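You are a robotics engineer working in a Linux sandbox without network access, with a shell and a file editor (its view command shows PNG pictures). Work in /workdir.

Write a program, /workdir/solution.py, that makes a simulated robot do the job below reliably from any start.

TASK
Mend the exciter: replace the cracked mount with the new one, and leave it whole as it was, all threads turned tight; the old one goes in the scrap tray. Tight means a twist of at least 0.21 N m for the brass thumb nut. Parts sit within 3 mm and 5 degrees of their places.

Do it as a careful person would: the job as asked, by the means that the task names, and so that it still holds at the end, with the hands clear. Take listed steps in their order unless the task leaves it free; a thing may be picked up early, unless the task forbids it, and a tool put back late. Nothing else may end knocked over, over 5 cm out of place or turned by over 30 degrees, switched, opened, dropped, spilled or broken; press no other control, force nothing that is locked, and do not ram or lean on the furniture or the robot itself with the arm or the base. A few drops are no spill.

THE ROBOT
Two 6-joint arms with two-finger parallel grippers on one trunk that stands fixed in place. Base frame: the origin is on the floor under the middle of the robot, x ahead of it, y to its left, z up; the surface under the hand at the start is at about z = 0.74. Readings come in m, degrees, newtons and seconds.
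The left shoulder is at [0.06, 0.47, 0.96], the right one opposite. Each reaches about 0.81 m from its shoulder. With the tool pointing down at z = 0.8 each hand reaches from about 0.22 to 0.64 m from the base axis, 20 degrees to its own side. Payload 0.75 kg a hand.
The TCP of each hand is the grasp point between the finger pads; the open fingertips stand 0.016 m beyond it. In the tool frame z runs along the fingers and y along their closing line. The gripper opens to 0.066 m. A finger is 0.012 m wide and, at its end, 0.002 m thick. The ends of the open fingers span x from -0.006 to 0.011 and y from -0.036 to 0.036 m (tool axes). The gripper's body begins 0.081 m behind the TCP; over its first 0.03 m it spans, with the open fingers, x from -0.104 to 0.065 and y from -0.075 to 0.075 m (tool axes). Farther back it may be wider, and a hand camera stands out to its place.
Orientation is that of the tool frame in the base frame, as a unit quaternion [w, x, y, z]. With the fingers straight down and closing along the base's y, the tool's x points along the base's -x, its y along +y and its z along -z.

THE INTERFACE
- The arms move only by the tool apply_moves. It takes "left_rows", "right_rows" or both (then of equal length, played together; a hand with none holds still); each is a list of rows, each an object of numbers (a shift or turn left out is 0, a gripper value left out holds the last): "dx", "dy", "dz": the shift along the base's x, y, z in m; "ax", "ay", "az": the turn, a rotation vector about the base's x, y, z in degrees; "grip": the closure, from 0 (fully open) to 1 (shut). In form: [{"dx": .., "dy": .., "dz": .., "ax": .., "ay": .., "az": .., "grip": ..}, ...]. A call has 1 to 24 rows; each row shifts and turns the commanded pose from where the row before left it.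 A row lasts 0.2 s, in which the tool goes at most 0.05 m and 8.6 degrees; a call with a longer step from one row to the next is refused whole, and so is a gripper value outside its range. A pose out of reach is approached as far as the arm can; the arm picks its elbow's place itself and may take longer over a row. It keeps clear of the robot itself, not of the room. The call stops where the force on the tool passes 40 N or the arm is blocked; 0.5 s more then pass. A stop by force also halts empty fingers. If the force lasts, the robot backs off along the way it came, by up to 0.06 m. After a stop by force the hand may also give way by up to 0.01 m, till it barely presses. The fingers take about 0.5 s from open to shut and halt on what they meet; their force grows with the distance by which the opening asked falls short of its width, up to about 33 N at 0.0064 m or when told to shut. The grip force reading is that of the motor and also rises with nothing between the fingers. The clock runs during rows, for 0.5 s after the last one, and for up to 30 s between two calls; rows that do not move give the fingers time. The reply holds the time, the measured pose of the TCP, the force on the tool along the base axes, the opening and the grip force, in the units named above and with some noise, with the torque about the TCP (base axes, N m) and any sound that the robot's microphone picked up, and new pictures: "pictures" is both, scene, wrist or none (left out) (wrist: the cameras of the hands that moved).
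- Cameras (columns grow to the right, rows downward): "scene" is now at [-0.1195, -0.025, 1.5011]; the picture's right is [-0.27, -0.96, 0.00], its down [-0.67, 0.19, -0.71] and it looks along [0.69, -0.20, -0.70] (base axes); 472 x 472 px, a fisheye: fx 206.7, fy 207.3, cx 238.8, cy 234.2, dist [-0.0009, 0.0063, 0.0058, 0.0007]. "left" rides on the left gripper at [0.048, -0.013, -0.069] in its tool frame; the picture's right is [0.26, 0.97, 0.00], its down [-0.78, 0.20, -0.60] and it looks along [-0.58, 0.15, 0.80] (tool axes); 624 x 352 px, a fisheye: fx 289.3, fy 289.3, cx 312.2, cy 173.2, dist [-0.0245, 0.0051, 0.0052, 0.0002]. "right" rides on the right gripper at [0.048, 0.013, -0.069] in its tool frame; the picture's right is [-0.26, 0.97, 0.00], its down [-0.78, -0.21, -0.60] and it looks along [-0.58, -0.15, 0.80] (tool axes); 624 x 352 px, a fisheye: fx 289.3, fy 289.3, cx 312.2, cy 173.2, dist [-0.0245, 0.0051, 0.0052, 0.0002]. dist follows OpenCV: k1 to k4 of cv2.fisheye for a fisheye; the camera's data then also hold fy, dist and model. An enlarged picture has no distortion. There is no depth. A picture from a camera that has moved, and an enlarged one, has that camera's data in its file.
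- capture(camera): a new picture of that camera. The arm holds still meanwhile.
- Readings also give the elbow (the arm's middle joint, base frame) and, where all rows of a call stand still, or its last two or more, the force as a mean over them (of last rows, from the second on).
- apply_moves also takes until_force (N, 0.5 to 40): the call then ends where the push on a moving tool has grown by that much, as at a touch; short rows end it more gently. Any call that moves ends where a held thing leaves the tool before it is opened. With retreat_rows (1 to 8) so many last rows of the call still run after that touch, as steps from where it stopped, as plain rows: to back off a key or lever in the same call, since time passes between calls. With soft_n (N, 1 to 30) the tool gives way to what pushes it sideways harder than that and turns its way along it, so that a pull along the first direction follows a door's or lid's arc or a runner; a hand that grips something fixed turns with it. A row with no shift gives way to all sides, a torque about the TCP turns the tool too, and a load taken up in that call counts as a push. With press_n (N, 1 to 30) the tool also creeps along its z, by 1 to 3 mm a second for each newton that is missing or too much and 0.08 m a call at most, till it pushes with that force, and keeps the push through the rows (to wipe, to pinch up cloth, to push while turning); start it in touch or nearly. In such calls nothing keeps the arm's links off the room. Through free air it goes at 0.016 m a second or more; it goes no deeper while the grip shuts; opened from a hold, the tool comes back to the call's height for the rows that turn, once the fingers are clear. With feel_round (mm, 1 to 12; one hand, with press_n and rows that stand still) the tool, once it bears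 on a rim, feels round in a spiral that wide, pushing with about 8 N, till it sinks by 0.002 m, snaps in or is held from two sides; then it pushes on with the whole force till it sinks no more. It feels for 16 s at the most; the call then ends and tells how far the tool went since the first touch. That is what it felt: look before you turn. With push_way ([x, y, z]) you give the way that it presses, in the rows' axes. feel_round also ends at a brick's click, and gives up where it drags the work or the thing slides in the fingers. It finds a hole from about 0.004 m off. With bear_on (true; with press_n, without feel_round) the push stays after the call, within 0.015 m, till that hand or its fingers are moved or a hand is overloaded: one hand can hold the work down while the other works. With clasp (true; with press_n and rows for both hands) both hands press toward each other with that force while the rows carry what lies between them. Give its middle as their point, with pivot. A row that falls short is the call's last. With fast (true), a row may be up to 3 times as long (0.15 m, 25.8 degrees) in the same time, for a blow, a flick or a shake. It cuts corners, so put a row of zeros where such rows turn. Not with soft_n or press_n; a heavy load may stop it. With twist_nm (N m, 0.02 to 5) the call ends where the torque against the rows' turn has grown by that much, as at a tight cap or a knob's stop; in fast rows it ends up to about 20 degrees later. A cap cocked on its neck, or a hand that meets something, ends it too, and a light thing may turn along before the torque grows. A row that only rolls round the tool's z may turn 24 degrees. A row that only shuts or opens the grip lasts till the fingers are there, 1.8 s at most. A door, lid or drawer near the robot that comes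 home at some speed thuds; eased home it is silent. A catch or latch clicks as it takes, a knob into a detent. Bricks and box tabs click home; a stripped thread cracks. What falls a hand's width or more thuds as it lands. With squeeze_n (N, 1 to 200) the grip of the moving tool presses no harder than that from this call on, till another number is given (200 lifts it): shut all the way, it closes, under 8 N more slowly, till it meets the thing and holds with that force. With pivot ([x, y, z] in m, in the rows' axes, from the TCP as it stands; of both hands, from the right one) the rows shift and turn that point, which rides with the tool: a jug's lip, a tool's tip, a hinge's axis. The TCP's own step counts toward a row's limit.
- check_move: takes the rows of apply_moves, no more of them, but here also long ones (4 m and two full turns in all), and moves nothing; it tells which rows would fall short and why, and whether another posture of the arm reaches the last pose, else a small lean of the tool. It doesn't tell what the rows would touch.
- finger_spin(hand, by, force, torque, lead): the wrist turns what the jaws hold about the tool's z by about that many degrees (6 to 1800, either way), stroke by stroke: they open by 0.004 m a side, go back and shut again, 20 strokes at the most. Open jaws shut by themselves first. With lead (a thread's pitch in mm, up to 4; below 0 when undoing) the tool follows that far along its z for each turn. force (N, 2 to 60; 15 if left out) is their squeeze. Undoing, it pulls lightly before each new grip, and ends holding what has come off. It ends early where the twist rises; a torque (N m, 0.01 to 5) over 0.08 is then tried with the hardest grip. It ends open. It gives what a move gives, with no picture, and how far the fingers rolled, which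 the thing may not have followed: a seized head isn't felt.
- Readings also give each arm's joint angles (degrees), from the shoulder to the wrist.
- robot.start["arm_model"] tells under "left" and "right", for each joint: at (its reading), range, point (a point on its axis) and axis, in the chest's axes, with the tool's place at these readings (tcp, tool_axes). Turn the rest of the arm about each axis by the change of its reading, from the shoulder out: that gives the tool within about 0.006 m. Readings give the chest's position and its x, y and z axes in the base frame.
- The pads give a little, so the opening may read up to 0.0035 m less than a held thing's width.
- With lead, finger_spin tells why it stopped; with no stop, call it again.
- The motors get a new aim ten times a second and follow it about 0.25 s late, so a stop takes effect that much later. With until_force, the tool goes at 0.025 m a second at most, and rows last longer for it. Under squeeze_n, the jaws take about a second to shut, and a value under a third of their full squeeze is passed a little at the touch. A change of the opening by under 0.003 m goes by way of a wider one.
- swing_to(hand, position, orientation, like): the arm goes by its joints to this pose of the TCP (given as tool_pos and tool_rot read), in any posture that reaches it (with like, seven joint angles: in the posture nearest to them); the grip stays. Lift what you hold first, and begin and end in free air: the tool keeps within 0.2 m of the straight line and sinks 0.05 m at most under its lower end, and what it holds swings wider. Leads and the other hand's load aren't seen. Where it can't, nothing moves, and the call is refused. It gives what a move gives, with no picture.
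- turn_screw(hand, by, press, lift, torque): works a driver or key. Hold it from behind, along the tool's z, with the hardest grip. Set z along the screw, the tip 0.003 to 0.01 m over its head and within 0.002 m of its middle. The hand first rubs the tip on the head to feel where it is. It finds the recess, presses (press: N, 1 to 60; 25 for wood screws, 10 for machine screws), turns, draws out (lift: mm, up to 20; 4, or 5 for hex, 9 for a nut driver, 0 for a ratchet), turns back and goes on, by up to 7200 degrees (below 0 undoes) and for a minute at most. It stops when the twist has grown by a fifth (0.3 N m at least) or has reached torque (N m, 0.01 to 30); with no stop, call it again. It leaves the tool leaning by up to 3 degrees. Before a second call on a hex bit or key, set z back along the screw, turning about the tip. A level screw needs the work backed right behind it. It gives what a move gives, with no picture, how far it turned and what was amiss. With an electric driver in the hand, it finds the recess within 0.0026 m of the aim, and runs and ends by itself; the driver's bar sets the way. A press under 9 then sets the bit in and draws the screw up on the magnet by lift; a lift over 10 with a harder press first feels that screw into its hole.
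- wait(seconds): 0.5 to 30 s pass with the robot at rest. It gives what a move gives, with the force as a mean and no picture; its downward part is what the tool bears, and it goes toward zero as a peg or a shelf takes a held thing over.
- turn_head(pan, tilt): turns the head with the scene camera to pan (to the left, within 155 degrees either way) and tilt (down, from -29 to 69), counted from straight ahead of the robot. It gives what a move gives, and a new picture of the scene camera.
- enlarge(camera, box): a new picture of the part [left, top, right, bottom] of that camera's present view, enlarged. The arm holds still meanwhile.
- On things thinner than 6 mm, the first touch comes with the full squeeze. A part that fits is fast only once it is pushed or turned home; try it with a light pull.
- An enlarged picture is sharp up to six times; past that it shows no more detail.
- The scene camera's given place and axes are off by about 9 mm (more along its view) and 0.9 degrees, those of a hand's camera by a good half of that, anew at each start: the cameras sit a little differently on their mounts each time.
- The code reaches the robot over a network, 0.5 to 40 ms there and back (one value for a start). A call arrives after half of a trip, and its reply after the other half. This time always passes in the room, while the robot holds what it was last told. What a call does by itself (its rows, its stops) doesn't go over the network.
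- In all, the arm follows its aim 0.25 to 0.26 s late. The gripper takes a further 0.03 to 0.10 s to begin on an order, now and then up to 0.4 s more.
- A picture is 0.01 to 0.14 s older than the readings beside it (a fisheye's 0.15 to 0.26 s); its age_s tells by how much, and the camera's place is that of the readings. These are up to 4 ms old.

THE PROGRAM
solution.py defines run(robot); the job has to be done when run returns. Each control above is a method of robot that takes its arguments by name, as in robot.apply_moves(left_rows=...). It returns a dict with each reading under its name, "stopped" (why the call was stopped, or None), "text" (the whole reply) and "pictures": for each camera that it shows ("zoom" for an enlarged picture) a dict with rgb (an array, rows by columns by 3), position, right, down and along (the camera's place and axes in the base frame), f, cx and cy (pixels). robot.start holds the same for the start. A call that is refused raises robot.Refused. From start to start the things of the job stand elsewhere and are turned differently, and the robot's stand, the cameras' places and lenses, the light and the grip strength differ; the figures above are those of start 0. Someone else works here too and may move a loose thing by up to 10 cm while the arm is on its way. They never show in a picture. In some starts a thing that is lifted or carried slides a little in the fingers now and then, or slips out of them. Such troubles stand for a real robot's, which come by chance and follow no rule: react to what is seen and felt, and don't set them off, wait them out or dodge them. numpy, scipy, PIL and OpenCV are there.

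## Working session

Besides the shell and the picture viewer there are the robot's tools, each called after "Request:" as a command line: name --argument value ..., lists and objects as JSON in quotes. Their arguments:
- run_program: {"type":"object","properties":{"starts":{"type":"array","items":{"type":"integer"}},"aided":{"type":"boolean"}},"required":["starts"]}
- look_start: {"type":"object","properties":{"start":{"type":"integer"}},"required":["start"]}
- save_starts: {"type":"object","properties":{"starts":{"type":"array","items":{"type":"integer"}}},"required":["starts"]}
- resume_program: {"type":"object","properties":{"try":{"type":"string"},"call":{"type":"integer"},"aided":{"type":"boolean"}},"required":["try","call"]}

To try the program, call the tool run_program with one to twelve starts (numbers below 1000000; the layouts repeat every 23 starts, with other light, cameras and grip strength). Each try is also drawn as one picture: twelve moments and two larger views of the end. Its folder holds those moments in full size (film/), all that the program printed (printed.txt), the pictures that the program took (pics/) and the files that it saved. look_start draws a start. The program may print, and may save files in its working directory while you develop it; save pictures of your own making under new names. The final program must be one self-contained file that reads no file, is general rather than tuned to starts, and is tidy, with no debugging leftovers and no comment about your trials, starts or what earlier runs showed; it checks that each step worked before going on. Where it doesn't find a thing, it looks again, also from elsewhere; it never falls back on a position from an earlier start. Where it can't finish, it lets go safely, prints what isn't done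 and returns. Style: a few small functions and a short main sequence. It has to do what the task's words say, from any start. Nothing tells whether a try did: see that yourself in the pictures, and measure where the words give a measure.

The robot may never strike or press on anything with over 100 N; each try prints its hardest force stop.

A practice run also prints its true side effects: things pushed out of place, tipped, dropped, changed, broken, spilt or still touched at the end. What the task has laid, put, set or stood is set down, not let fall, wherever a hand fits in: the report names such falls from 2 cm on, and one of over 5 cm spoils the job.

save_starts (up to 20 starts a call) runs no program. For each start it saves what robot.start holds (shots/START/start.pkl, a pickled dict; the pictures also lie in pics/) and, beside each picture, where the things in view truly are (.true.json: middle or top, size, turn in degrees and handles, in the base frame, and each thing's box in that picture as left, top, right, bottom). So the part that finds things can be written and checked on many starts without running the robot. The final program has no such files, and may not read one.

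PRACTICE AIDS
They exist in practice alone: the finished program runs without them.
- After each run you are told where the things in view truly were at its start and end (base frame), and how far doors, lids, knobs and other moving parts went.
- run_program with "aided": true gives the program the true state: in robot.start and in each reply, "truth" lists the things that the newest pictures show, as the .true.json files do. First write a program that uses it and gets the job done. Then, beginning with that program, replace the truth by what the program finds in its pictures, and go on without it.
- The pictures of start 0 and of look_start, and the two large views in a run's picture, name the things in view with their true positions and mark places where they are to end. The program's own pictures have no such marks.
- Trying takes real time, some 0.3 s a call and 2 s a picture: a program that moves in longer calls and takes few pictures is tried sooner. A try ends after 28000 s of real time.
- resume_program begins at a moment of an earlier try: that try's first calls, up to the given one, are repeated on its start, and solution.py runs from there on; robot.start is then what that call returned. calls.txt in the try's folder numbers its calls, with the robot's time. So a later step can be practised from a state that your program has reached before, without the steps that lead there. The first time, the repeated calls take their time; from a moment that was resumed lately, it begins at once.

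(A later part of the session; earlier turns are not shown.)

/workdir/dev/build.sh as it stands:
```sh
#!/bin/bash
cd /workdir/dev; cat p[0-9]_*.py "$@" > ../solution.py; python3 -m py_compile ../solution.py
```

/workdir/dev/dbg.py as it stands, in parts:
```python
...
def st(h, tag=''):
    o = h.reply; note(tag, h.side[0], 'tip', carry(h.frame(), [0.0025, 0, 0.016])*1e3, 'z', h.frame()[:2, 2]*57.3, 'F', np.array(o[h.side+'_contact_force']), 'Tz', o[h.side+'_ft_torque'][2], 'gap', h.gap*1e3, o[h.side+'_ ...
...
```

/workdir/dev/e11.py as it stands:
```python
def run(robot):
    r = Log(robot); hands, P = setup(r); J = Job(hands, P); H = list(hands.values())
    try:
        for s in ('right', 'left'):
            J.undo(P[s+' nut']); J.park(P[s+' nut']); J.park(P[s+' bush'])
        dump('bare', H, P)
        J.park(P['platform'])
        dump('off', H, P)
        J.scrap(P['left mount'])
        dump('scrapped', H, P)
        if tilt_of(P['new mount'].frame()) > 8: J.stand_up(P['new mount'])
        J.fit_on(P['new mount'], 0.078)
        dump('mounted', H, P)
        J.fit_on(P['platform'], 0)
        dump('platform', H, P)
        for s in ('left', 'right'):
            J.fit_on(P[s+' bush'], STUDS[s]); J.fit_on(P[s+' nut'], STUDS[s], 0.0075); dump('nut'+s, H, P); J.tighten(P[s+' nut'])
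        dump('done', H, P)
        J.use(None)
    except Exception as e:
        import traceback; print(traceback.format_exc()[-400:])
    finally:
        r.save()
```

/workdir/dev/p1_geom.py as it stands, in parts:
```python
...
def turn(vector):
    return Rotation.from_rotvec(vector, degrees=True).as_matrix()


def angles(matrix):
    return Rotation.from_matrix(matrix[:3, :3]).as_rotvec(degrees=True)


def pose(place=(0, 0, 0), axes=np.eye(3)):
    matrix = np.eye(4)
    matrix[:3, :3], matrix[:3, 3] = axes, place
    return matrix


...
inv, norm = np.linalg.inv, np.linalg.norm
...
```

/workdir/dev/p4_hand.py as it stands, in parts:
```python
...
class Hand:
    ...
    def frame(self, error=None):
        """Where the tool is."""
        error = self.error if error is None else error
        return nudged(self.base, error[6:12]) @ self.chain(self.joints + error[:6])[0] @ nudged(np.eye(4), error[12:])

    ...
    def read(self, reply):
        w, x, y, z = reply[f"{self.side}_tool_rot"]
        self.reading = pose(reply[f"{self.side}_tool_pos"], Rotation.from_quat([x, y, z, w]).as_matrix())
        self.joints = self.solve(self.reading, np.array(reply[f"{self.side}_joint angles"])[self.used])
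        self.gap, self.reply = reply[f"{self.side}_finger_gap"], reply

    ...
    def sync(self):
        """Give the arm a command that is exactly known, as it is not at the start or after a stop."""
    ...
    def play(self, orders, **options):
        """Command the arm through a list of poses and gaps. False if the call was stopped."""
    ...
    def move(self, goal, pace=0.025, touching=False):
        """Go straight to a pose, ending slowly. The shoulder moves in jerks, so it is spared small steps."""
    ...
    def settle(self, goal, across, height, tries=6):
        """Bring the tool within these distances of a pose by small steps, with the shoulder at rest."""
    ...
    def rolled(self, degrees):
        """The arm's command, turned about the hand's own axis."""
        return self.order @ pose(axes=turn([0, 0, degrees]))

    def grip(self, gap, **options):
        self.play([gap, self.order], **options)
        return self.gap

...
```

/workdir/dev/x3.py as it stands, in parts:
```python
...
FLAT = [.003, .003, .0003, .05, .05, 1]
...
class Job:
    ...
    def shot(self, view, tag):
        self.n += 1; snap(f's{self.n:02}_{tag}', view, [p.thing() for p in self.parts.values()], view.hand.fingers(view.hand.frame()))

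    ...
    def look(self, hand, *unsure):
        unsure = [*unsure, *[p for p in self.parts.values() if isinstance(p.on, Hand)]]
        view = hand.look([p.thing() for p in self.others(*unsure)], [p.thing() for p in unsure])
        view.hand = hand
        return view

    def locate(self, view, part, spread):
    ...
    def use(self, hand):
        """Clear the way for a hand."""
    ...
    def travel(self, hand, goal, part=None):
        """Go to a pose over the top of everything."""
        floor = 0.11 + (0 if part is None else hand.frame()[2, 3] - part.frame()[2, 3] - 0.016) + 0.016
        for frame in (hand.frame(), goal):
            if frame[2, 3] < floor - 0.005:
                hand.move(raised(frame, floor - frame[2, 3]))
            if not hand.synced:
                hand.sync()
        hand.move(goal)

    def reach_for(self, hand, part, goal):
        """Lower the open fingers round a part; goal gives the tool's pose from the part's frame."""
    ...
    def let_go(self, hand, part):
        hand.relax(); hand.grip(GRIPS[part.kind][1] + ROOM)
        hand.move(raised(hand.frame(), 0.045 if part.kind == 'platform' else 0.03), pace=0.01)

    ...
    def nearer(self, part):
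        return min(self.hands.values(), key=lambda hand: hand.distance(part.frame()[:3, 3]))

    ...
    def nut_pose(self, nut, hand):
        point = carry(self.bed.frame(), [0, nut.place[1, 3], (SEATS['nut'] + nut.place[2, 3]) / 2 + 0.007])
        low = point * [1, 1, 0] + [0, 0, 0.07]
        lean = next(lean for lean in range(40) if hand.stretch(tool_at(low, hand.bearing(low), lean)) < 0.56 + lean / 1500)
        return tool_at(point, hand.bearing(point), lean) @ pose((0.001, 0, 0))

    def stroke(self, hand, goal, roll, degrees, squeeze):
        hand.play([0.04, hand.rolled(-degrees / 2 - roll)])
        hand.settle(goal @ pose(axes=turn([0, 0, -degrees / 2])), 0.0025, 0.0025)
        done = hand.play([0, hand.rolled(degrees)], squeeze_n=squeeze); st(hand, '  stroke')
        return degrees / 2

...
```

```bash
cd /workdir/runs; cut -c1-250 019_start11/notes.txt; echo; grep -v "   mv" 019_start0/notes.txt | cut -c1-200 | sed -n '1,50p'; echo ...; grep -v "   mv" 019_start0/notes.txt | cut -c1-250 | tail -32
```

```text
cal 0.85
cal 0.84
   mv l - short [-0.1 -0.1 0.1 0.1 0.3 0.2] ways [-1.0 1.0] dq [-21.6 45.4] q3 119 sag [-1.7 -0.6 0.1] fr [1.5 0.5 0.3] miss [-1.4 0.8 -0.2 0.1 0.3 0.3]
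   mv r - short [-0.1 -0.2 0.6 -0.0 0.0 -0.0] ways [1.0 -1.0] dq [33.3 -23.2] q3 50 sag [-1.7 -0.5 0.0] fr [1.4 0.4 0.3] miss [-1.3 -2.2 -2.0 -0.4 0.3 -0.0]
look right [-1.9 -0.3 3.2 2.5 0.8 0.7] 0.76
  locate bed [0.1 0.0 0.1 -0.0 0.0 0.1] -> [0.1 0.0 0.1] 0.75
   mv r - short [0.1 0.0 -0.4 0.0 0.2 0.0] ways [1.0 1.0] dq [2.9 1.3] q3 50 sag [-1.7 -0.6 0.1] fr [1.4 0.4 0.3] miss [0.1 1.1 1.9 0.1 -0.1 0.0]
look right [0.0 0.4 -0.2 -0.1 0.1 0.0] 0.78
  locate bed [-0.0 -0.0 -0.1 -0.0 0.0 0.1] -> [0.0 -0.0 0.0] 0.79
   settle 0 [0.2 0.7 -15.8 0.2 -0.1 -0.1]
   mv r S short [0.0 0.1 -0.1 0.1 0.0 -0.3] ways [0.0 1.0] dq [-0.1 3.4] q3 53 sag [-1.7 -0.6 0.1] fr [1.4 0.4 0.3] miss [-0.3 0.6 -0.2 -0.6 0.8 0.3]
   settle 0 [-0.3 0.6 -0.2 -0.6 0.8 0.3]
at r tip [-0.4 -79.4 68.0] z [8.1 7.4] F [5.0 4.7 1.1] Tz 0.00 gap 43.80 0.00 q6 2 t 17.4 
   settle 0 [-0.2 -0.2 0.7 -0.9 0.9 -0.1]
  stroke r tip [-0.6 -78.7 67.4] z [7.7 7.8] F [-0.1 -0.1 1.3] Tz -0.01 gap 27.10 32.90 q6 -17 t 19.7 
   settle 0 [-0.6 0.3 -0.7 -0.8 0.9 0.3]
STOPPED stopped in row 7 (right hand): the held thing left the tool; the commanded pose is now the measured one
  stroke r tip [-1.3 -78.9 67.9] z [8.0 7.3] F [0.9 0.9 0.5] Tz -0.04 gap 27.70 8.20 q6 15 t 24.8 ['stopped in row 7 (right hand): the held thing left the tool; the commanded pose is now the measured one']

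cal 0.83
cal 0.85
look right [1.3 -2.7 0.1 -4.2 -1.3 -0.8] 0.76
  locate bed [0.9 0.1 -0.0 -0.0 -0.0 -0.3] -> [0.9 0.1 -0.0] 0.76
look right [0.3 -0.4 -0.5 -0.0 0.3 -0.0] 0.72
  locate bed [-0.5 -0.0 0.0 -0.0 0.0 0.3] -> [0.4 0.1 0.0] 0.69
   settle 0 [-0.7 0.6 -15.2 -0.7 0.7 -0.1]
   settle 4 [-0.2 0.4 -0.2 0.0 0.0 -0.0]
at r tip [-0.7 -79.2 68.3] z [0.0 -0.0] F [-6.7 -5.2 -3.1] Tz 0.01 gap 43.80 0.10 q6 -3 t 20.8 
   settle 0 [0.1 -0.1 -0.7 0.0 0.0 -0.9]
  stroke r tip [-0.8 -78.5 69.3] z [-0.1 -0.1] F [-5.3 -2.7 0.1] Tz -0.07 gap 27.00 33.20 q6 -22 t 23.3 
   settle 1 [-1.5 -0.3 -2.1 -0.2 0.3 0.2]
  stroke r tip [0.9 -78.3 67.1] z [-0.3 0.0] F [-0.8 3.5 2.1] Tz -0.04 gap 29.40 6.50 q6 -92 t 30.0 
   settle 1 [0.1 0.4 0.8 -0.3 0.1 0.3]
  stroke r tip [1.3 -78.5 67.6] z [-0.2 0.2] F [-10.6 -5.5 0.3] Tz 0.00 gap 29.50 6.80 q6 -92 t 36.7 
   settle 0 [-0.3 -2.4 -1.0 -0.4 0.4 -0.6]
  stroke r tip [5.4 -81.3 68.8] z [0.5 0.0] F [-0.4 -1.1 0.0] Tz -0.02 gap 27.30 9.40 q6 -92 t 42.8 
look right [-3.1 -0.9 -1.4 -0.3 -0.8 -0.2] 0.66
  locate bed [-1.3 -0.2 -0.0 0.0 0.0 0.8] -> [-0.9 -0.1 0.0] 0.66
  locate nut [0.0 -0.0 1.1 -0.0 0.0 0.0] -> [0.2 -78.1 62.1] 0.87
spun r tip [-2.7 -79.6 67.8] z [0.8 0.3] F [-0.9 -1.3 -1.4] Tz 0.03 gap 40.50 0.10 q6 -3 t 45.2 
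   settle 1 [-0.3 0.1 -0.1 0.2 0.0 0.3]
  stroke r tip [1.9 -80.2 69.8] z [0.3 1.0] F [-4.9 0.4 -0.5] Tz -0.08 gap 27.60 6.20 q6 -92 t 52.1 
   settle 0 [-0.1 1.2 -1.4 0.4 -0.1 -0.4]
  stroke r tip [1.2 -80.0 70.3] z [0.2 1.0] F [-5.0 1.0 -0.1] Tz -0.10 gap 27.20 9.00 q6 -92 t 57.8 
   settle 0 [-0.7 1.6 -2.4 0.4 -0.2 -0.4]
  stroke r tip [1.2 -79.6 71.4] z [0.2 1.0] F [-1.3 3.3 2.1] Tz -0.13 gap 27.70 5.70 q6 -92 t 63.6 
look right [-0.0 0.4 -0.4 -0.1 -0.4 0.0] 0.65
  locate bed [0.2 0.1 -0.0 -0.0 0.0 -0.1] -> [-0.7 -0.1 -0.0] 0.62
  locate nut [-0.1 0.1 2.0 -0.0 -0.0 0.0] -> [0.1 -78.0 64.1] 0.82
spun r tip [-0.7 -82.0 71.6] z [1.1 -0.2] F [-4.4 -3.1 -1.2] Tz 0.00 gap 39.50 0.20 q6 -3 t 66.1 
   settle 0 [-1.1 0.3 -2.0 0.7 0.0 -0.6]
  stroke r tip [0.8 -79.7 71.2] z [-0.2 1.3] F [-3.4 1.7 2.1] Tz -0.08 gap 27.40 8.30 q6 -92 t 71.8 
   settle 0 [-1.2 0.5 -1.3 0.6 0.1 -0.4]
  stroke r tip [0.9 -79.9 71.2] z [0.0 1.1] F [5.8 6.5 6.0] Tz -0.07 gap 27.40 6.50 q6 -92 t 77.6 
   settle 0 [-1.2 1.3 -1.7 0.7 0.0 -0.6]
  stroke r tip [0.1 -79.7 71.7] z [-0.2 1.1] F [-4.3 0.3 3.3] Tz -0.10 gap 27.70 7.70 q6 -92 t 83.3 
look right [0.6 0.5 -0.0 -0.0 -0.2 0.1] 0.64
  locate bed [0.1 0.0 -0.1 -0.0 0.0 -0.1] -> [-0.6 -0.1 -0.1] 0.62
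  locate nut [-0.1 0.1 1.7 -0.0 -0.0 0.0] -> [0.1 -78.0 65.7] 0.84
spun r tip [0.2 -81.8 71.4] z [1.1 -0.0] F [5.3 4.5 0.3] Tz 0.02 gap 39.30 0.00 q6 -3 t 85.7 
   settle 0 [-1.5 1.5 -2.1 0.8 -0.1 -0.5]
  stroke r tip [0.0 -79.0 71.8] z [-0.0 1.2] F [-2.6 2.1 3.1] Tz -0.13 gap 27.50 6.60 q6 -93 t 91.2 
   settle 0 [-1.5 1.7 -1.5 0.8 -0.1 -0.5]
  stroke r tip [-0.1 -79.0 71.5] z [0.1 1.1] F [3.0 5.6 4.5] Tz -0.05 gap 27.60 7.70 q6 -93 t 97.1 
   settle 1 [-1.1 -0.8 -1.4 -0.1 -0.1 0.4]
  stroke r tip [2.2 -80.8 72.3] z [0.1 1.7] F [-1.7 -2.9 0.9] Tz 0.06 gap 27.50 5.70 q6 -92 t 103.9 
look right [-0.4 0.2 -0.1 -0.0 -0.1 -0.1] 0.72
  locate bed [0.0 -0.0 -0.1 -0.0 -0.0 0.0] -> [-0.6 -0.1 -0.2] 0.61
  locate nut [0.0 0.4 2.1 -0.1 0.0 -0.0] -> [0.3 -77.7 67.8] 0.87
...
shut r tip [-1.4 -78.2 48.4] z [12.2 8.6] F [1.0 -0.7 7.0] Tz 0.00 gap 28.70 16.20 q6 -4 t 179.8 
lift r tip [-1.3 -78.4 62.8] z [12.2 8.6] F [2.4 1.7 -6.7] Tz -0.01 gap 28.70 15.40 q6 -4 t 181.5 
lift r tip [-1.0 -79.3 91.7] z [12.4 8.4] F [2.4 1.3 -6.1] Tz -0.11 gap 28.70 16.00 q6 -4 t 183.6 
look right [-0.4 0.0 -0.8 -0.0 -0.1 0.1] 0.68
  locate bush [0.1 0.6 -0.3 0.1 -0.7 -0.0] -> [0.2 -78.4 88.5] 0.67
  inhand [-2.7 -1.6 19.3 4.7 -14.0 34.3]
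look right [0.6 -1.0 -0.0 0.1 -0.2 0.3] 0.83
  locate bush [0.0 0.0 -0.0 0.2 -0.2 -0.0] -> [89.9 -200.1 18.2] 0.62
down r tip [90.1 -199.2 2.7] z [13.7 5.2] F [-10.0 -3.8 7.1] Tz 0.02 gap 28.70 16.20 q6 -5 t 195.6 
  part [1.8 1.1 -0.4] 0.61
look right [-0.1 0.6 0.6 0.4 0.1 0.3] 0.79
  locate bush [0.4 0.8 0.0 -0.0 -0.0 0.0] -> [92.2 -198.1 0.0] 0.92
look right [0.9 -0.6 0.8 -0.3 0.2 -0.3] 0.81
  locate bed [-0.1 0.1 -0.0 -0.0 -0.0 -0.1] -> [-0.9 -0.1 -0.6] 0.80
look right [0.3 0.0 0.0 -0.1 0.2 -0.1] 0.78
  locate bed [0.1 -0.0 -0.1 -0.0 -0.0 0.0] -> [-0.8 -0.1 -0.6] 0.80
   settle 0 [0.8 0.6 -15.0 0.4 -0.5 -0.2]
   settle 0 [-0.3 -0.1 0.4 -0.6 0.5 -0.1]
at r tip [-2.2 77.2 66.5] z [13.2 14.2] F [9.1 9.8 0.4] Tz 0.02 gap 43.80 0.10 q6 -4 t 214.7 
   settle 1 [0.4 -0.5 -0.3 -0.2 0.2 -0.2]
  stroke r tip [-2.0 76.3 66.8] z [12.9 14.4] F [9.5 10.6 0.5] Tz 0.01 gap 27.60 33.70 q6 -23 t 217.9 
   settle 0 [-1.1 -1.2 -0.7 -0.2 0.2 -0.3]
  stroke r tip [-0.5 75.9 67.4] z [13.1 14.6] F [8.0 8.8 -0.9] Tz -0.11 gap 28.50 6.00 q6 -41 t 223.1 
   settle 0 [-0.7 -0.3 -1.0 0.1 0.2 -0.8]
  stroke r tip [-0.9 75.8 68.8] z [13.1 14.6] F [4.4 7.2 0.9] Tz 0.01 gap 30.50 7.90 q6 -41 t 227.1 
   settle 2 [0.4 0.1 -0.1 0.1 -0.0 -0.3]
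  stroke r tip [-1.5 75.6 71.3] z [12.9 14.5] F [-13.5 -11.8 -3.1] Tz -0.09 gap 28.50 8.30 q6 -41 t 233.0 
   settle 1 [-0.6 0.6 1.9 -0.0 0.1 -0.3]
  stroke r tip [-0.5 72.4 62.2] z [13.1 14.4] F [5.2 5.8 0.6] Tz -0.06 gap 29.20 10.00 q6 -41 t 238.3 
   settle 1 [-0.3 0.6 0.2 0.0 0.2 -0.1]
STOPPED stopped in row 5 (right hand): the held thing left the tool; the commanded pose is now the measured one
  stroke r tip [-3.6 76.5 67.6] z [13.2 14.1] F [1.0 2.2 0.6] Tz 0.01 gap 27.50 5.20 q6 -7 t 243.2 ['stopped in row 5 (right hand): the held thing left the tool; the commanded pose is now the measured one']
```

```bash
cd /workdir/runs; grep "   mv" 019_start12/notes.txt | cut -c1-200 | head -60; grep "locate nut\|PLAN\|STOP\|part" 019_start12/notes.txt | cut -c1-200
```

```text
   mv r - short [0.0 0.1 0.1 -0.1 0.3 0.4] ways [-1.0 1.0] dq [-45.6 69.9] q3 119 sag [-1.7 -0.6 0.1] fr [1.4 0.5 0.3] miss [-1.3 -0.9 -1.2 -0.3 0.4 -0.3]
   mv l - short [-0.0 -0.3 0.7 -0.1 -0.5 0.4] ways [1.0 -1.0] dq [53.7 -43.6] q3 46 sag [-1.8 -0.5 0.0] fr [1.4 0.4 0.3] miss [-0.2 0.7 -0.0 -0.1 -0.1 0.4]
   mv l - short [0.1 -0.3 0.2 0.0 -0.3 0.1] ways [1.0 1.0] dq [2.6 1.2] q3 47 sag [-1.8 -0.4 -0.1] fr [1.4 0.5 0.4] miss [-0.6 -1.5 1.8 -0.2 -0.2 -0.0]
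   mv l S short [-0.1 0.1 -0.6 0.0 0.6 -0.4] ways [0.0 1.0] dq [-0.1 4.0] q3 50 sag [-1.8 -0.6 0.1] fr [1.4 0.4 0.3] miss [1.0 -0.1 2.4 0.6 0.5 -0.3]
   mv l - short [-0.0 0.5 0.4 0.2 -0.3 -0.2] ways [-1.0 -1.0] dq [-3.1 -3.2] q3 54 sag [-1.7 -0.5 -0.0] fr [1.3 0.4 0.3] miss [-1.0 0.6 -7.6 0.3 0.5 -0.2]
   mv l S short [-0.1 0.2 -0.4 -0.0 0.4 0.0] ways [0.0 -1.0] dq [-0.2 -0.6] q3 53 sag [-1.7 -0.6 0.1] fr [1.3 0.4 0.3] miss [0.6 0.5 -0.2 0.0 0.0 0.1]
   mv l - short [-0.0 0.1 0.1 0.0 -0.2 -0.1] ways [1.0 1.0] dq [1.8 2.2] q3 55 sag [-1.7 -0.6 0.0] fr [1.3 0.4 0.3] miss [0.1 0.3 -1.5 0.0 0.0 -0.0]
   mv l - short [-0.0 -0.1 -0.1 -0.2 0.1 0.5] ways [1.0 1.0] dq [1.4 1.4] q3 57 sag [-1.7 -0.6 0.1] fr [1.3 0.4 0.3] miss [0.5 0.5 1.2 -0.0 -0.0 0.4]
   mv l - short [-0.2 0.0 0.6 0.2 -0.4 -0.4] ways [-1.0 -1.0] dq [-1.1 -1.5] q3 56 sag [-1.7 -0.6 0.1] fr [1.3 0.4 0.3] miss [0.2 2.4 -3.6 0.1 0.2 -0.1]
   mv l S short [-0.1 0.2 -0.2 0.1 0.2 -0.3] ways [0.0 -1.0] dq [-0.2 -0.8] q3 54 sag [-1.7 -0.6 0.1] fr [1.3 0.4 0.4] miss [0.7 1.1 -0.8 -0.2 -0.3 -0.1]
   mv l - short [0.0 -0.0 0.8 -0.0 -0.5 -0.3] ways [-1.0 -1.0] dq [-1.0 -2.4] q3 53 sag [-1.7 -0.4 -0.0] fr [1.3 0.4 0.3] miss [-1.2 0.9 -4.2 0.3 0.1 -0.3]
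   mv l - short [-0.1 0.0 -0.3 -0.2 0.1 -0.0] ways [-1.0 1.0] dq [-22.2 40.7] q3 92 sag [-1.7 -0.5 -0.0] fr [1.3 0.3 0.3] miss [1.6 1.0 1.1 0.1 -0.2 -0.0]
   mv l - short [-0.0 0.1 -0.2 -0.1 0.4 0.2] ways [1.0 1.0] dq [9.5 3.3] q3 96 sag [-1.7 -0.6 0.1] fr [1.3 0.3 0.3] miss [-0.4 0.2 -0.8 -0.0 0.4 0.1]
   mv l - short [-0.0 0.2 0.4 0.9 -0.2 -1.0] ways [1.0 1.0] dq [2.2 2.4] q3 99 sag [-1.7 -0.6 0.1] fr [1.3 0.3 0.3] miss [-2.3 -0.1 -2.9 -0.1 0.2 -0.1]
   mv l - short [0.1 -0.1 0.4 0.2 -0.5 -0.0] ways [-1.0 -1.0] dq [-3.8 -0.5] q3 98 sag [-1.7 -0.5 -0.0] fr [1.4 0.3 0.2] miss [-0.7 0.2 -0.9 0.0 -0.1 0.3]
   mv l - short [0.0 0.3 -0.3 -0.2 0.2 0.1] ways [-1.0 -1.0] dq [-8.3 -2.5] q3 95 sag [-1.6 -0.5 0.0] fr [1.3 0.3 0.2] miss [0.5 -0.1 -1.1 0.1 0.2 -0.1]
   mv l - short [0.1 0.2 -0.2 -0.0 -0.1 -0.2] ways [1.0 -1.0] dq [22.1 -39.4] q3 56 sag [-1.6 -0.6 -0.0] fr [1.3 0.3 0.2] miss [0.2 -1.1 -0.3 0.0 -0.1 -0.3]
   mv l S short [0.0 -0.1 0.2 -0.0 -0.1 -0.2] ways [0.0 1.0] dq [0.1 2.4] q3 58 sag [-1.6 -0.5 -0.0] fr [1.3 0.3 0.2] miss [-0.6 -0.2 -0.1 0.9 0.7 0.1]
   mv l - short [0.0 0.2 -0.1 0.1 0.6 -0.2] ways [1.0 -1.0] dq [2.7 0.1] q3 58 sag [-1.5 -0.5 0.1] fr [1.4 0.3 0.2] miss [-1.3 1.5 -3.0 0.6 0.5 0.0]
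   mv l - short [0.0 -0.3 0.0 0.1 -0.0 -0.2] ways [1.0 1.0] dq [2.0 0.6] q3 59 sag [-1.6 -0.5 0.1] fr [1.3 0.3 0.2] miss [0.0 -0.7 2.8 -0.1 -0.1 -0.2]
   mv l - short [-0.0 -0.2 0.5 -0.2 -0.4 0.1] ways [-1.0 -1.0] dq [-1.1 -1.1] q3 58 sag [-1.6 -0.5 0.1] fr [1.3 0.3 0.2] miss [-0.5 0.9 -1.1 0.1 -0.0 -0.1]
   mv l - short [0.0 0.1 0.4 -0.5 -0.5 0.3] ways [-1.0 -1.0] dq [-2.5 -1.6] q3 56 sag [-1.6 -0.4 -0.0] fr [1.3 0.3 0.2] miss [0.4 0.7 -3.1 0.2 -0.2 -0.1]
   mv l S short [0.0 -0.1 -0.1 -0.3 -0.1 0.0] ways [0.0 -1.0] dq [0.1 -3.2] q3 53 sag [-1.6 -0.5 -0.1] fr [1.3 0.3 0.2] miss [1.0 -0.6 2.3 -0.9 -1.2 -0.5]
   mv l - short [-0.1 -0.2 0.0 0.3 0.2 -0.5] ways [1.0 -1.0] dq [-12.5 23.4] q3 76 sag [-1.6 -0.5 -0.1] fr [1.3 0.3 0.2] miss [-0.3 0.3 2.2 -0.1 -0.1 -0.2]
   mv l - short [-0.1 -0.2 0.3 0.6 -0.2 -0.6] ways [1.0 1.0] dq [8.5 3.1] q3 80 sag [-1.6 -0.4 -0.1] fr [1.3 0.3 0.2] miss [-0.2 -0.1 1.4 -0.2 -0.2 -0.1]
   mv l - short [-0.0 0.2 0.4 0.5 -0.5 -0.6] ways [1.0 1.0] dq [2.1 0.2] q3 80 sag [-1.6 -0.4 -0.1] fr [1.3 0.3 0.2] miss [-1.7 0.3 -3.7 0.0 0.1 -0.1]
   mv l - short [-0.1 0.0 -0.0 0.2 0.3 -0.2] ways [-1.0 -1.0] dq [-3.4 -0.1] q3 80 sag [-1.6 -0.4 -0.0] fr [1.3 0.3 0.2] miss [-0.5 0.1 -0.3 -0.0 0.2 -0.1]
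   mv l - short [-0.1 -0.2 0.4 0.3 -0.3 -0.2] ways [-1.0 -1.0] dq [-6.8 -3.6] q3 76 sag [-1.7 -0.3 -0.1] fr [1.3 0.3 0.2] miss [-1.0 0.4 -0.2 -0.1 -0.0 0.0]
   mv l - short [-0.0 -0.4 0.4 -0.2 -0.2 -0.0] ways [1.0 -1.0] dq [10.4 -24.9] q3 51 sag [-1.8 -0.2 -0.2] fr [1.3 0.3 0.2] miss [-0.1 0.7 1.6 0.0 -0.3 -0.0]
   mv l - short [-0.0 -0.3 0.7 -0.0 -0.4 0.2] ways [1.0 1.0] dq [1.8 2.0] q3 54 sag [-1.9 0.0 -0.3] fr [1.3 0.3 0.2] miss [-1.0 1.0 -0.5 0.0 -0.0 0.2]
   mv l S short [0.1 0.1 -0.1 -0.1 0.1 0.2] ways [0.0 1.0] dq [-0.1 3.8] q3 56 sag [-1.9 -0.0 -0.2] fr [1.3 0.3 0.2] miss [-0.4 -0.5 -0.7 0.5 0.8 0.0]
   mv l - short [-0.0 -0.1 -0.2 -0.1 0.2 0.2] ways [-1.0 -1.0] dq [-1.8 -3.2] q3 53 sag [-1.9 -0.1 -0.2] fr [1.3 0.3 0.2] miss [0.5 0.2 2.0 0.0 -0.1 0.2]
   mv l - short [0.1 -0.2 0.2 -0.2 -0.3 0.1] ways [-1.0 1.0] dq [-11.7 19.7] q3 73 sag [-1.9 -0.0 -0.2] fr [1.3 0.4 0.3] miss [0.2 -0.0 1.0 0.1 -0.3 -0.1]
   mv l - short [0.0 0.3 -0.3 -0.1 -0.0 0.3] ways [1.0 1.0] dq [1.7 2.8] q3 76 sag [-1.9 -0.1 -0.2] fr [1.3 0.3 0.3] miss [1.2 -0.3 -0.8 0.0 -0.1 0.2]
   mv l - short [-0.0 0.0 -0.3 0.1 -0.1 0.1] ways [1.0 1.0] dq [1.7 1.1] q3 77 sag [-1.9 -0.2 -0.3] fr [1.3 0.3 0.3] miss [1.7 -0.7 1.5 -0.2 -0.3 0.2]
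   mv l - short [0.0 -0.3 0.3 -0.0 -0.2 0.2] ways [-1.0 -1.0] dq [-0.9 -1.2] q3 76 sag [-1.9 -0.2 -0.3] fr [1.3 0.3 0.3] miss [-0.2 -0.0 1.5 -0.1 -0.2 0.1]
   mv l S short [-0.0 0.0 -0.1 0.2 0.1 0.1] ways [0.0 -1.0] dq [-0.0 -1.9] q3 74 sag [-1.9 -0.2 -0.2] fr [1.3 0.3 0.3] miss [-0.1 -0.4 0.3 -0.8 -1.2 0.2]
   mv l - short [0.0 -0.1 0.0 0.0 -0.0 0.0] ways [-1.0 -1.0] dq [-1.3 -1.6] q3 72 sag [-1.9 -0.2 -0.2] fr [1.3 0.3 0.3] miss [-0.1 -0.2 0.4 -0.1 -0.0 0.0]
   mv l - short [0.0 0.0 -0.1 -0.2 0.3 0.5] ways [0.0 0.0] dq [-5.1 9.1] q3 81 sag [-1.9 -0.2 -0.2] fr [1.3 0.3 0.2] miss [-0.6 0.1 -0.2 0.0 0.3 0.4]
   mv l - short [-0.1 0.1 -0.0 -0.0 0.2 0.1] ways [1.0 1.0] dq [8.2 4.5] q3 86 sag [-1.9 -0.2 -0.1] fr [1.3 0.3 0.2] miss [-0.4 0.9 -0.5 0.0 0.2 0.2]
   mv l - short [0.0 0.3 0.3 0.1 0.2 0.3] ways [1.0 -1.0] dq [2.8 -0.6] q3 85 sag [-1.9 -0.2 -0.1] fr [1.3 0.3 0.2] miss [-3.3 0.1 -4.0 -0.0 0.7 0.3]
   mv l - short [-0.0 -0.0 -0.1 -0.0 0.1 0.0] ways [-1.0 -1.0] dq [-3.3 -0.5] q3 85 sag [-1.9 -0.2 -0.1] fr [1.3 0.3 0.2] miss [0.2 0.3 0.4 0.0 -0.0 0.0]
   mv l - short [0.0 -0.1 0.2 -0.1 -0.0 0.2] ways [-1.0 -1.0] dq [-6.5 -4.0] q3 80 sag [-1.9 -0.2 -0.1] fr [1.3 0.3 0.2] miss [-0.8 0.2 -0.3 0.1 0.1 0.1]
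   mv l - short [-0.1 -0.1 0.2 -0.0 -0.0 0.2] ways [1.0 -1.0] dq [3.4 -6.0] q3 74 sag [-1.9 -0.1 -0.1] fr [1.3 0.3 0.2] miss [-0.2 1.2 0.2 0.0 0.0 0.3]
   mv l S short [-0.1 0.1 -0.2 0.3 0.3 -0.3] ways [0.0 1.0] dq [-0.1 2.4] q3 76 sag [-1.9 -0.2 -0.0] fr [1.3 0.3 0.2] miss [-0.1 0.5 0.1 0.4 1.1 -0.1]
   mv l - short [-0.1 -0.1 -0.2 -0.0 0.0 0.4] ways [1.0 0.0] dq [3.1 0.7] q3 77 sag [-1.9 -0.2 -0.0] fr [1.3 0.3 0.2] miss [1.3 0.1 2.2 -0.2 -0.2 0.4]
   mv l - short [-0.1 0.2 0.1 -0.0 -0.0 -0.0] ways [1.0 1.0] dq [1.4 0.4] q3 78 sag [-1.9 -0.1 -0.0] fr [1.3 0.3 0.2] miss [-0.3 1.3 -2.2 0.1 0.2 0.1]
   mv l - short [0.0 -0.4 0.5 0.2 -0.5 0.1] ways [-1.0 -1.0] dq [-0.9 -1.2] q3 77 sag [-1.9 -0.1 -0.0] fr [1.3 0.3 0.2] miss [-0.5 -0.3 1.6 -0.4 -0.3 0.2]
   mv l - short [-0.0 -0.4 0.6 0.2 -0.7 0.1] ways [-1.0 -1.0] dq [-2.5 -1.9] q3 75 sag [-2.0 0.0 -0.2] fr [1.4 0.2 0.2] miss [-0.3 -0.2 0.5 -0.4 -0.3 0.2]
   mv l - short [0.0 0.1 -0.4 -0.2 0.1 0.4] ways [-1.0 -1.0] dq [-1.5 -1.2] q3 73 sag [-2.0 -0.1 -0.2] fr [1.3 0.3 0.2] miss [1.1 -0.3 0.7 0.0 -0.1 0.3]
   mv l - short [-0.2 -0.1 0.0 0.2 0.1 0.1] ways [-1.0 1.0] dq [-15.8 26.4] q3 100 sag [-2.0 -0.1 -0.2] fr [1.4 0.3 0.2] miss [0.0 1.2 0.7 -0.2 0.1 0.4]
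   mv l - short [-0.2 0.2 -0.1 0.2 0.0 -0.2] ways [1.0 1.0] dq [9.5 4.5] q3 104 sag [-1.9 -0.1 -0.2] fr [1.4 0.3 0.2] miss [0.7 0.8 -0.8 -0.1 0.1 0.2]
   mv l - short [-0.0 0.1 0.6 0.3 -0.9 -0.1] ways [1.0 1.0] dq [3.0 0.1] q3 105 sag [-1.9 -0.1 -0.2] fr [1.4 0.3 0.2] miss [-1.7 0.4 -3.0 -0.2 -0.1 0.1]
   mv l - short [-0.0 -0.2 -0.1 -0.3 0.3 0.3] ways [-1.0 -1.0] dq [-3.7 -0.4] q3 104 sag [-2.0 -0.1 -0.1] fr [1.4 0.3 0.2] miss [-0.0 0.9 1.3 0.2 0.1 0.2]
  locate nut [0.1 -0.2 1.1 0.1 0.1 0.0] -> [0.4 -78.2 61.9] 0.82
  locate nut [0.1 -0.2 1.3 0.1 0.1 0.0] -> [0.4 -78.2 63.2] 0.83
  locate nut [0.1 -0.2 1.3 0.1 0.1 0.0] -> [0.5 -78.2 64.6] 0.83
  locate nut [0.0 -0.2 1.3 0.1 0.1 0.0] -> [0.5 -78.2 65.9] 0.81
  locate nut [0.0 -0.2 1.1 0.1 0.1 0.0] -> [0.5 -78.3 67.1] 0.82
  locate nut [-0.0 -0.3 1.1 0.1 0.0 0.0] -> [0.4 -78.4 68.2] 0.77
  locate nut [-0.1 -0.3 0.2 0.1 -0.0 0.0] -> [0.4 -78.5 68.5] 0.83
PLAN nut [-0.0 180.0 0.0] 6.49 left 25 -38.73 -45.92
  locate nut [0.1 -1.0 -0.3 -0.8 0.2 -0.0] -> [0.5 -80.2 91.7] 0.81
  locate nut [-0.3 0.9 -1.4 3.7 2.5 -0.0] -> [1.8 180.1 19.1] 0.81
  part [2.4 0.2 -1.1] 0.21
  locate nut [-0.6 0.9 -0.0 -0.0 0.0 0.0] -> [1.8 181.1 -0.0] 0.70
PLAN bush [80.0 180.0 0.0] 14.47 left 30 -8.72 -28.81
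  part [1.8 -0.3 -0.2] 0.11
  locate nut [0.0 0.1 1.9 0.0 0.0 -0.0] -> [-1.8 77.9 63.0] 0.68
  locate nut [-0.0 0.1 2.0 -0.0 0.0 -0.0] -> [-1.8 77.9 64.8] 0.74
  locate nut [-0.0 0.1 2.0 -0.0 0.0 -0.0] -> [-1.7 77.9 66.8] 0.67
  locate nut [0.1 -0.0 1.7 0.0 0.1 -0.0] -> [-1.5 77.8 68.4] 0.74
  locate nut [-0.1 -0.1 0.1 0.0 0.0 0.0] -> [-1.7 77.7 68.4] 0.71
PLAN nut [30.0 250.0 0.0] 4.17 left 15 -26.19 -7.78
  locate nut [0.8 -0.2 -0.6 0.1 0.0 -0.0] -> [-1.0 78.1 89.9] 0.83
  locate nut [-0.2 -0.1 0.6 0.1 -0.7 -0.0] -> [30.5 249.7 21.0] 0.80
  part [3.5 -0.1 0.0] 0.72
  locate nut [0.3 -0.3 -0.0 0.0 -0.0 0.0] -> [33.8 249.6 -0.0] 0.85
PLAN bush [-60.0 170.0 0.0] 7.75 left 15 -26.19 -19.14
  part [1.7 -0.3 -1.0] 0.23
```

```bash
cd /workdir/runs; grep "stroke\|settle" 019_start12/notes.txt | cut -c1-130 | sed -n '3,50p'
```

```text
   settle 0 [-0.7 0.2 -1.7 0.5 0.8 -0.0]
  stroke l tip [-0.1 -77.6 70.3] z [16.1 -12.6] F [9.8 -10.6 1.7] Tz -0.03 gap 27.00 33.20 q6 23 t 22.8 
   settle 0 [-0.8 0.4 -2.1 0.6 0.7 -0.3]
  stroke l tip [-0.0 -77.5 70.7] z [16.0 -12.8] F [5.2 -2.8 0.3] Tz -0.05 gap 28.70 6.30 q6 40 t 27.7 
   settle 4 [1.6 -0.3 2.3 0.6 0.5 -0.2]
  stroke l tip [-1.7 -78.1 68.2] z [16.0 -12.7] F [-10.5 10.3 -6.7] Tz -0.10 gap 28.60 6.60 q6 40 t 35.6 
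   settle 1 [-0.9 1.5 -2.0 0.8 1.1 -0.1]
  stroke l tip [0.6 -78.1 68.5] z [16.3 -13.2] F [2.6 -0.4 -0.9] Tz -0.04 gap 28.60 6.30 q6 40 t 40.7 
   settle 0 [0.7 0.2 0.6 1.0 0.6 -0.5]
  stroke l tip [-1.3 -78.4 67.5] z [16.1 -13.2] F [3.4 -2.1 0.4] Tz -0.07 gap 28.70 7.60 q6 40 t 44.9 
   settle 0 [0.9 -0.4 1.4 0.7 0.7 -0.1]
  stroke l tip [-1.8 -78.3 67.4] z [15.8 -13.1] F [-5.7 4.7 -0.3] Tz -0.06 gap 28.60 6.60 q6 39 t 49.5 
   settle 0 [0.2 0.1 -0.1 1.0 0.8 -0.1]
  stroke l tip [-0.7 -78.2 68.2] z [16.1 -13.2] F [11.6 -9.7 0.9] Tz -0.03 gap 28.60 8.60 q6 40 t 54.2 
   settle 0 [-0.4 -0.2 -0.2 1.1 0.8 -0.4]
  stroke l tip [-1.7 -78.5 66.7] z [16.1 -13.2] F [4.2 -3.2 -0.7] Tz -0.05 gap 28.70 7.10 q6 40 t 58.6 
   settle 0 [0.4 -0.1 -1.7 0.8 0.9 0.1]
  stroke l tip [-1.2 -78.2 68.8] z [16.2 -12.9] F [0.5 -0.7 0.3] Tz -0.10 gap 28.80 8.10 q6 40 t 62.8 
   settle 0 [0.9 0.7 -1.8 0.9 0.9 -0.3]
  stroke l tip [-0.3 -78.3 70.8] z [16.3 -13.0] F [-7.4 7.4 -0.7] Tz -0.08 gap 28.80 8.10 q6 40 t 69.5 
   settle 0 [0.6 0.7 -2.2 1.0 1.0 -0.3]
  stroke l tip [-0.6 -78.4 70.3] z [16.2 -13.1] F [2.8 -1.4 1.3] Tz -0.01 gap 28.60 8.20 q6 40 t 73.9 
   settle 0 [0.6 -0.3 0.1 0.9 0.9 -0.5]
  stroke l tip [-2.6 -79.1 67.4] z [16.2 -13.1] F [10.2 -9.1 0.1] Tz -0.06 gap 28.70 8.00 q6 40 t 78.2 
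   settle 0 [1.5 0.9 -1.5 1.0 0.9 -0.0]
  stroke l tip [0.5 -78.3 72.8] z [16.3 -13.2] F [-7.9 8.5 -2.7] Tz -0.04 gap 28.30 6.50 q6 40 t 83.0 
   settle 2 [-0.9 0.2 -2.0 1.2 1.4 -0.1]
  stroke l tip [-0.5 -79.1 67.8] z [16.6 -13.6] F [3.7 -4.1 1.1] Tz -0.09 gap 28.90 6.30 q6 40 t 89.5 
   settle 0 [-0.5 -0.4 -0.5 1.4 1.2 -1.0]
  stroke l tip [-1.0 -78.9 68.2] z [16.4 -13.4] F [5.0 -6.0 0.4] Tz -0.02 gap 28.70 7.10 q6 40 t 93.8 
   settle 0 [0.6 -1.5 1.9 1.3 1.0 -1.0]
  stroke l tip [-1.7 -78.7 68.5] z [16.4 -13.5] F [1.8 -2.6 0.1] Tz -0.07 gap 28.80 6.70 q6 40 t 98.2 
   settle 0 [-0.2 -0.5 -1.2 1.3 1.3 -0.8]
  stroke l tip [-0.4 -78.7 69.6] z [16.6 -13.6] F [8.9 -8.0 0.9] Tz -0.04 gap 28.70 6.90 q6 40 t 102.8 
   settle 0 [0.1 -1.4 0.2 1.4 1.2 -1.2]
  stroke l tip [-1.8 -79.2 68.8] z [16.7 -13.4] F [-5.3 4.0 0.4] Tz -0.06 gap 28.50 9.20 q6 40 t 109.3 
   settle 0 [-0.4 -1.7 -0.5 1.4 1.4 -1.2]
  stroke l tip [-1.5 -79.2 69.1] z [16.7 -13.5] F [10.4 -9.9 1.4] Tz -0.04 gap 28.90 7.20 q6 40 t 113.7 
   settle 0 [-0.1 -1.7 -0.8 1.4 1.2 -1.2]
  stroke l tip [-1.2 -78.9 70.6] z [16.8 -13.3] F [-7.2 6.0 -0.7] Tz -0.07 gap 28.80 6.40 q6 40 t 118.1 
   settle 0 [-0.1 -1.0 -2.2 1.5 1.3 -1.2]
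  stroke l tip [-0.4 -78.9 70.1] z [16.9 -13.4] F [-3.6 1.9 0.1] Tz -0.07 gap 29.00 7.40 q6 40 t 122.7 
   settle 0 [0.1 -0.8 -1.1 1.7 1.2 -1.1]
  stroke l tip [-0.2 -79.0 71.0] z [16.8 -13.6] F [-1.8 0.9 -0.2] Tz -0.08 gap 28.50 6.90 q6 40 t 127.2 
   settle 0 [-1.1 -1.0 -2.0 1.6 1.5 -1.1]
  stroke l tip [1.1 -78.9 72.0] z [17.2 -13.5] F [6.8 -5.2 0.7] Tz -0.07 gap 28.60 7.90 q6 40 t 131.4 
   settle 0 [0.1 -1.4 -0.7 1.5 1.3 -1.1]
  stroke l tip [-0.9 -78.8 71.3] z [16.7 -13.5] F [-9.3 7.3 0.5] Tz -0.06 gap 28.40 7.70 q6 40 t 136.0 
```

```bash
cd /workdir/dev; python3 - <<'E'
s=open('x3.py').read()
a=s.index("    def stroke(")
s=s[:a]+'''    def wind(self, hand, goal):
        """Roll the open fingers round to a pose."""
        if not hand.synced:
            hand.grip(0.04)
            hand.sync(); st(hand, 'synced')
        hand.play([0.04, hand.rolled(angles(inv(hand.frame()) @ goal)[2])])

    def stroke(self, hand, goal, degrees, squeeze):
        start = goal @ pose(axes=turn([0, 0, -degrees / 2]))
        self.wind(hand, start)
        hand.settle(start, 0.0025, 0.0025)
        hand.play([0, hand.rolled(degrees)], squeeze_n=squeeze); st(hand, '  stroke')

    def spin(self, hand, nut, way):
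        """Run the nut along its thread till it goes no farther."""
        for k in range(12):
            last, goal = nut.place[2, 3], self.nut_pose(nut, hand)
            span = 160 if norm(goal[:2, 2]) < 0.2 else 100 if norm(goal[:2, 2]) < 0.28 else 72
            for _ in range(round(500 / span)):
                self.stroke(hand, goal, way * span, 12)
            self.wind(hand, goal)
            view = self.look(hand, nut); self.locate(view, self.bed, FLAT); self.locate(view, nut, [.0003, .0003, .002, .3, .3, .1]); st(hand, 'spun'); self.shot(view, 'spun')
            nut.place = pose([0, np.sign(nut.place[1, 3]) * 0.078, nut.place[2, 3]])
            if (last - nut.place[2, 3]) * way < 0.0005 and (k or way > 0): break

    def undo(self, nut):
        hand = self.use(self.nearer(nut)); self.reach_for(hand, nut, lambda: self.nut_pose(nut, hand))
        self.stroke(hand, self.nut_pose(nut, hand), -40, 200)
        self.spin(hand, nut, -1)

    def tighten(self, nut):
        hand = self.use(self.nearer(nut)); self.reach_for(hand, nut, lambda: self.nut_pose(nut, hand))
        self.spin(hand, nut, 1)
        for k in range(6):
            start = self.nut_pose(nut, hand) @ pose(axes=turn([0, 0, -15]))
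            self.wind(hand, start); hand.settle(start, 0.0015, 0.002); hand.grip(0, squeeze_n=200); st(hand, 'tight0')
            done = hand.play([hand.rolled(1.5 * i) for i in range(1, 21)], twist_nm=0.3); st(hand, 'tight1')
            if not done: break
        self.let_go(hand, nut)
'''
s=s.replace('''            if not hand.synced:
                hand.sync()
        hand.move(goal)''','''            if frame is not goal:
                hand.sync()
        hand.move(goal)''')
open('x3.py','w').write(s)
E
./build.sh dbg.py x3.py e11.py
```

```text
(no output)
```

Request:
run_program --starts '[0,11,12,13]' --aided true

```text
start 0: the program ran to its end; ended at 537 s after 295 calls; force stops 0; side effects: ex motor is still touched; picture: runs/020_start0/film.png
truly, at the start (base frame, m): exciter bed middle [0.495, -0.085, 0.791], turned -90.0 degrees; motor platform middle [0.495, -0.085, 0.817], turned -90.0 degrees; mount middle [0.381, 0.117, 0.759], turned -5.0 degrees; top bush middle [0.495, -0.007, 0.805], turned -90.0 degrees; mount middle [0.495, -0.163, 0.778], turned -90.0 degrees; top bush middle [0.495, -0.163, 0.805], turned -90.0 degrees; brass thumb nut middle [0.495, -0.007, 0.82], turned -90.0 degrees; brass thumb nut middle [0.495, -0.163, 0.82], turned -90.0 degrees; cracked mount middle [0.495, -0.007, 0.778], turned -90.0 degrees; scrap tray top [0.47, -0.33, 0.756], turned -90.0 degrees; scrap tray middle [0.47, -0.33, 0.767], turned -90.0 degrees; exciter repair board middle [0.53, -0.085, 0.746], turned -90.0 degrees
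truly, at the end (base frame, m): exciter bed middle [0.497, -0.085, 0.791], turned -89.0 degrees; motor platform middle [0.496, -0.086, 0.821], turned -89.0 degrees; mount middle [0.381, 0.117, 0.759], turned -5.0 degrees; top bush middle [0.6, -0.155, 0.759], turned -46.0 degrees; mount middle [0.498, -0.163, 0.778], turned -89.0 degrees; top bush middle [0.578, -0.275, 0.759], turned -104.0 degrees; brass thumb nut middle [0.609, -0.215, 0.759], turned -117.0 degrees; scrap tray top [0.47, -0.33, 0.756], turned -90.0 degrees; exciter repair board middle [0.53, -0.085, 0.746], turned -90.0 degrees; scrap tray middle [0.47, -0.33, 0.767], turned -90.0 degrees; exciter leaflet middle [0.785, -0.052, 0.873], turned -90.0 degrees
~~~^^^^^^^^^^^^^^^
  File "solution.py", line 686, in park
    self.take(hand, part, first, lean); self.put(hand, part, place, last)
    ~~~~~~~~~^^^^^^^^^^^^^^^^^^^^^^^^^
  File "solution.py", line 636, in take
    if hand.frame()[2, 3] < start[2, 3] + height - 0.009: raise Trouble('stuck')
                                                          ^^^^^^^^^^^^^^^^^^^^^^
<run_path>.Trouble: stuck

start 11: the program ran to its end; ended at 457 s after 241 calls; force stops 0; side effects: ex motor is still touched; picture: runs/020_start11/film.png
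truly, at the start (base frame, m): exciter bed middle [0.495, 0.015, 0.791], turned -90.0 degrees; motor platform middle [0.495, 0.015, 0.817], turned -90.0 degrees; mount middle [0.436, 0.271, 0.764], turned 131.0 degrees; top bush middle [0.495, 0.093, 0.805], turned -90.0 degrees; mount middle [0.495, -0.063, 0.778], turned -90.0 degrees; top bush middle [0.495, -0.063, 0.805], turned -90.0 degrees; brass thumb nut middle [0.495, 0.093, 0.82], turned -90.0 degrees; brass thumb nut middle [0.495, -0.063, 0.82], turned -90.0 degrees; cracked mount middle [0.495, 0.093, 0.778], turned -90.0 degrees; scrap tray top [0.47, -0.23, 0.756], turned -90.0 degrees; scrap tray middle [0.47, -0.23, 0.767], turned -90.0 degrees; exciter repair board middle [0.53, 0.015, 0.746], turned -90.0 degrees
truly, at the end (base frame, m): exciter bed middle [0.499, 0.014, 0.791], turned -91.0 degrees; motor platform middle [0.499, 0.014, 0.823], turned -91.0 degrees; mount middle [0.436, 0.271, 0.764], turned 131.0 degrees; top bush middle [0.585, -0.224, 0.759], turned -108.0 degrees; brass thumb nut middle [0.576, -0.153, 0.759], turned -150.0 degrees; cracked mount middle [0.5, 0.092, 0.778], turned -91.0 degrees; scrap tray top [0.47, -0.23, 0.756], turned -90.0 degrees; exciter repair board middle [0.53, 0.015, 0.746], turned -90.0 degrees; scrap tray middle [0.47, -0.23, 0.767], turned -90.0 degrees; exciter leaflet middle [0.789, -0.023, 0.873], turned -88.0 degrees
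~~~^^^^^^^^^^^^^^^
  File "solution.py", line 686, in park
    self.take(hand, part, first, lean); self.put(hand, part, place, last)
    ~~~~~~~~~^^^^^^^^^^^^^^^^^^^^^^^^^
  File "solution.py", line 636, in take
    if hand.frame()[2, 3] < start[2, 3] + height - 0.009: raise Trouble('stuck')
                                                          ^^^^^^^^^^^^^^^^^^^^^^
<run_path>.Trouble: stuck

start 12: the program ran to its end; ended at 606 s after 333 calls; force stops 0; side effects: ex motor is still touched; picture: runs/020_start12/film.png
truly, at the start (base frame, m): exciter bed middle [0.553, 0.139, 0.791], turned -91.0 degrees; motor platform middle [0.553, 0.139, 0.817], turned -91.0 degrees; mount middle [0.48, 0.4, 0.764], turned 108.0 degrees; top bush middle [0.554, 0.217, 0.805], turned -91.0 degrees; mount middle [0.552, 0.061, 0.778], turned -91.0 degrees; top bush middle [0.552, 0.061, 0.805], turned -91.0 degrees; brass thumb nut middle [0.554, 0.217, 0.82], turned -91.0 degrees; brass thumb nut middle [0.552, 0.061, 0.82], turned -91.0 degrees; cracked mount middle [0.554, 0.217, 0.778], turned -91.0 degrees; scrap tray top [0.523, -0.106, 0.756], turned -91.0 degrees; scrap tray middle [0.523, -0.106, 0.767], turned -91.0 degrees; exciter repair board middle [0.588, 0.138, 0.746], turned -91.0 degrees
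truly, at the end (base frame, m): exciter bed middle [0.553, 0.139, 0.791], turned -91.0 degrees; motor platform middle [0.553, 0.139, 0.82], turned -91.0 degrees; mount middle [0.48, 0.4, 0.764], turned 108.0 degrees; scrap tray top [0.524, -0.106, 0.756], turned -91.0 degrees; exciter repair board middle [0.588, 0.138, 0.746], turned -91.0 degrees; scrap tray middle [0.524, -0.106, 0.767], turned -91.0 degrees; exciter leaflet middle [0.845, 0.115, 0.873], turned -90.0 degrees
~~~^^^^^^^^^^^^^^^
  File "solution.py", line 686, in park
    self.take(hand, part, first, lean); self.put(hand, part, place, last)
    ~~~~~~~~~^^^^^^^^^^^^^^^^^^^^^^^^^
  File "solution.py", line 636, in take
    if hand.frame()[2, 3] < start[2, 3] + height - 0.009: raise Trouble('stuck')
                                                          ^^^^^^^^^^^^^^^^^^^^^^
<run_path>.Trouble: stuck

start 13: the program ran to its end; ended at 426 s after 222 calls; force stops 0; side effects: ex motor is still touched; picture: runs/020_start13/film.png
truly, at the start (base frame, m): exciter bed middle [0.495, 0.015, 0.791], turned -90.0 degrees; motor platform middle [0.495, 0.015, 0.817], turned -90.0 degrees; mount middle [0.379, 0.13, 0.758], turned -179.0 degrees; top bush middle [0.495, 0.093, 0.805], turned -90.0 degrees; mount middle [0.495, -0.063, 0.778], turned -90.0 degrees; top bush middle [0.495, -0.063, 0.805], turned -90.0 degrees; brass thumb nut middle [0.495, 0.093, 0.82], turned -90.0 degrees; brass thumb nut middle [0.495, -0.063, 0.82], turned -90.0 degrees; cracked mount middle [0.495, 0.093, 0.778], turned -90.0 degrees; scrap tray top [0.47, -0.23, 0.756], turned -90.0 degrees; scrap tray middle [0.47, -0.23, 0.767], turned -90.0 degrees; exciter repair board middle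 [0.53, 0.015, 0.746], turned -90.0 degrees
truly, at the end (base frame, m): exciter bed middle [0.497, 0.016, 0.791], turned -90.0 degrees; motor platform middle [0.496, 0.017, 0.821], turned -90.0 degrees; mount middle [0.379, 0.13, 0.758], turned -179.0 degrees; top bush middle [0.575, -0.224, 0.759], turned -107.0 degrees; brass thumb nut middle [0.5, 0.196, 0.759], turned 169.0 degrees; brass thumb nut middle [0.576, -0.154, 0.759], turned -136.0 degrees; scrap tray top [0.47, -0.23, 0.756], turned -90.0 degrees; exciter repair board middle [0.53, 0.015, 0.746], turned -90.0 degrees; scrap tray middle [0.47, -0.23, 0.767], turned -90.0 degrees; exciter leaflet middle [0.803, -0.003, 0.873], turned -91.0 degrees
~~~^^^^^^^^^^^^^^^
  File "solution.py", line 686, in park
    self.take(hand, part, first, lean); self.put(hand, part, place, last)
    ~~~~~~~~~^^^^^^^^^^^^^^^^^^^^^^^^^
  File "solution.py", line 636, in take
    if hand.frame()[2, 3] < start[2, 3] + height - 0.009: raise Trouble('stuck')
                                                          ^^^^^^^^^^^^^^^^^^^^^^
<run_path>.Trouble: stuck
```

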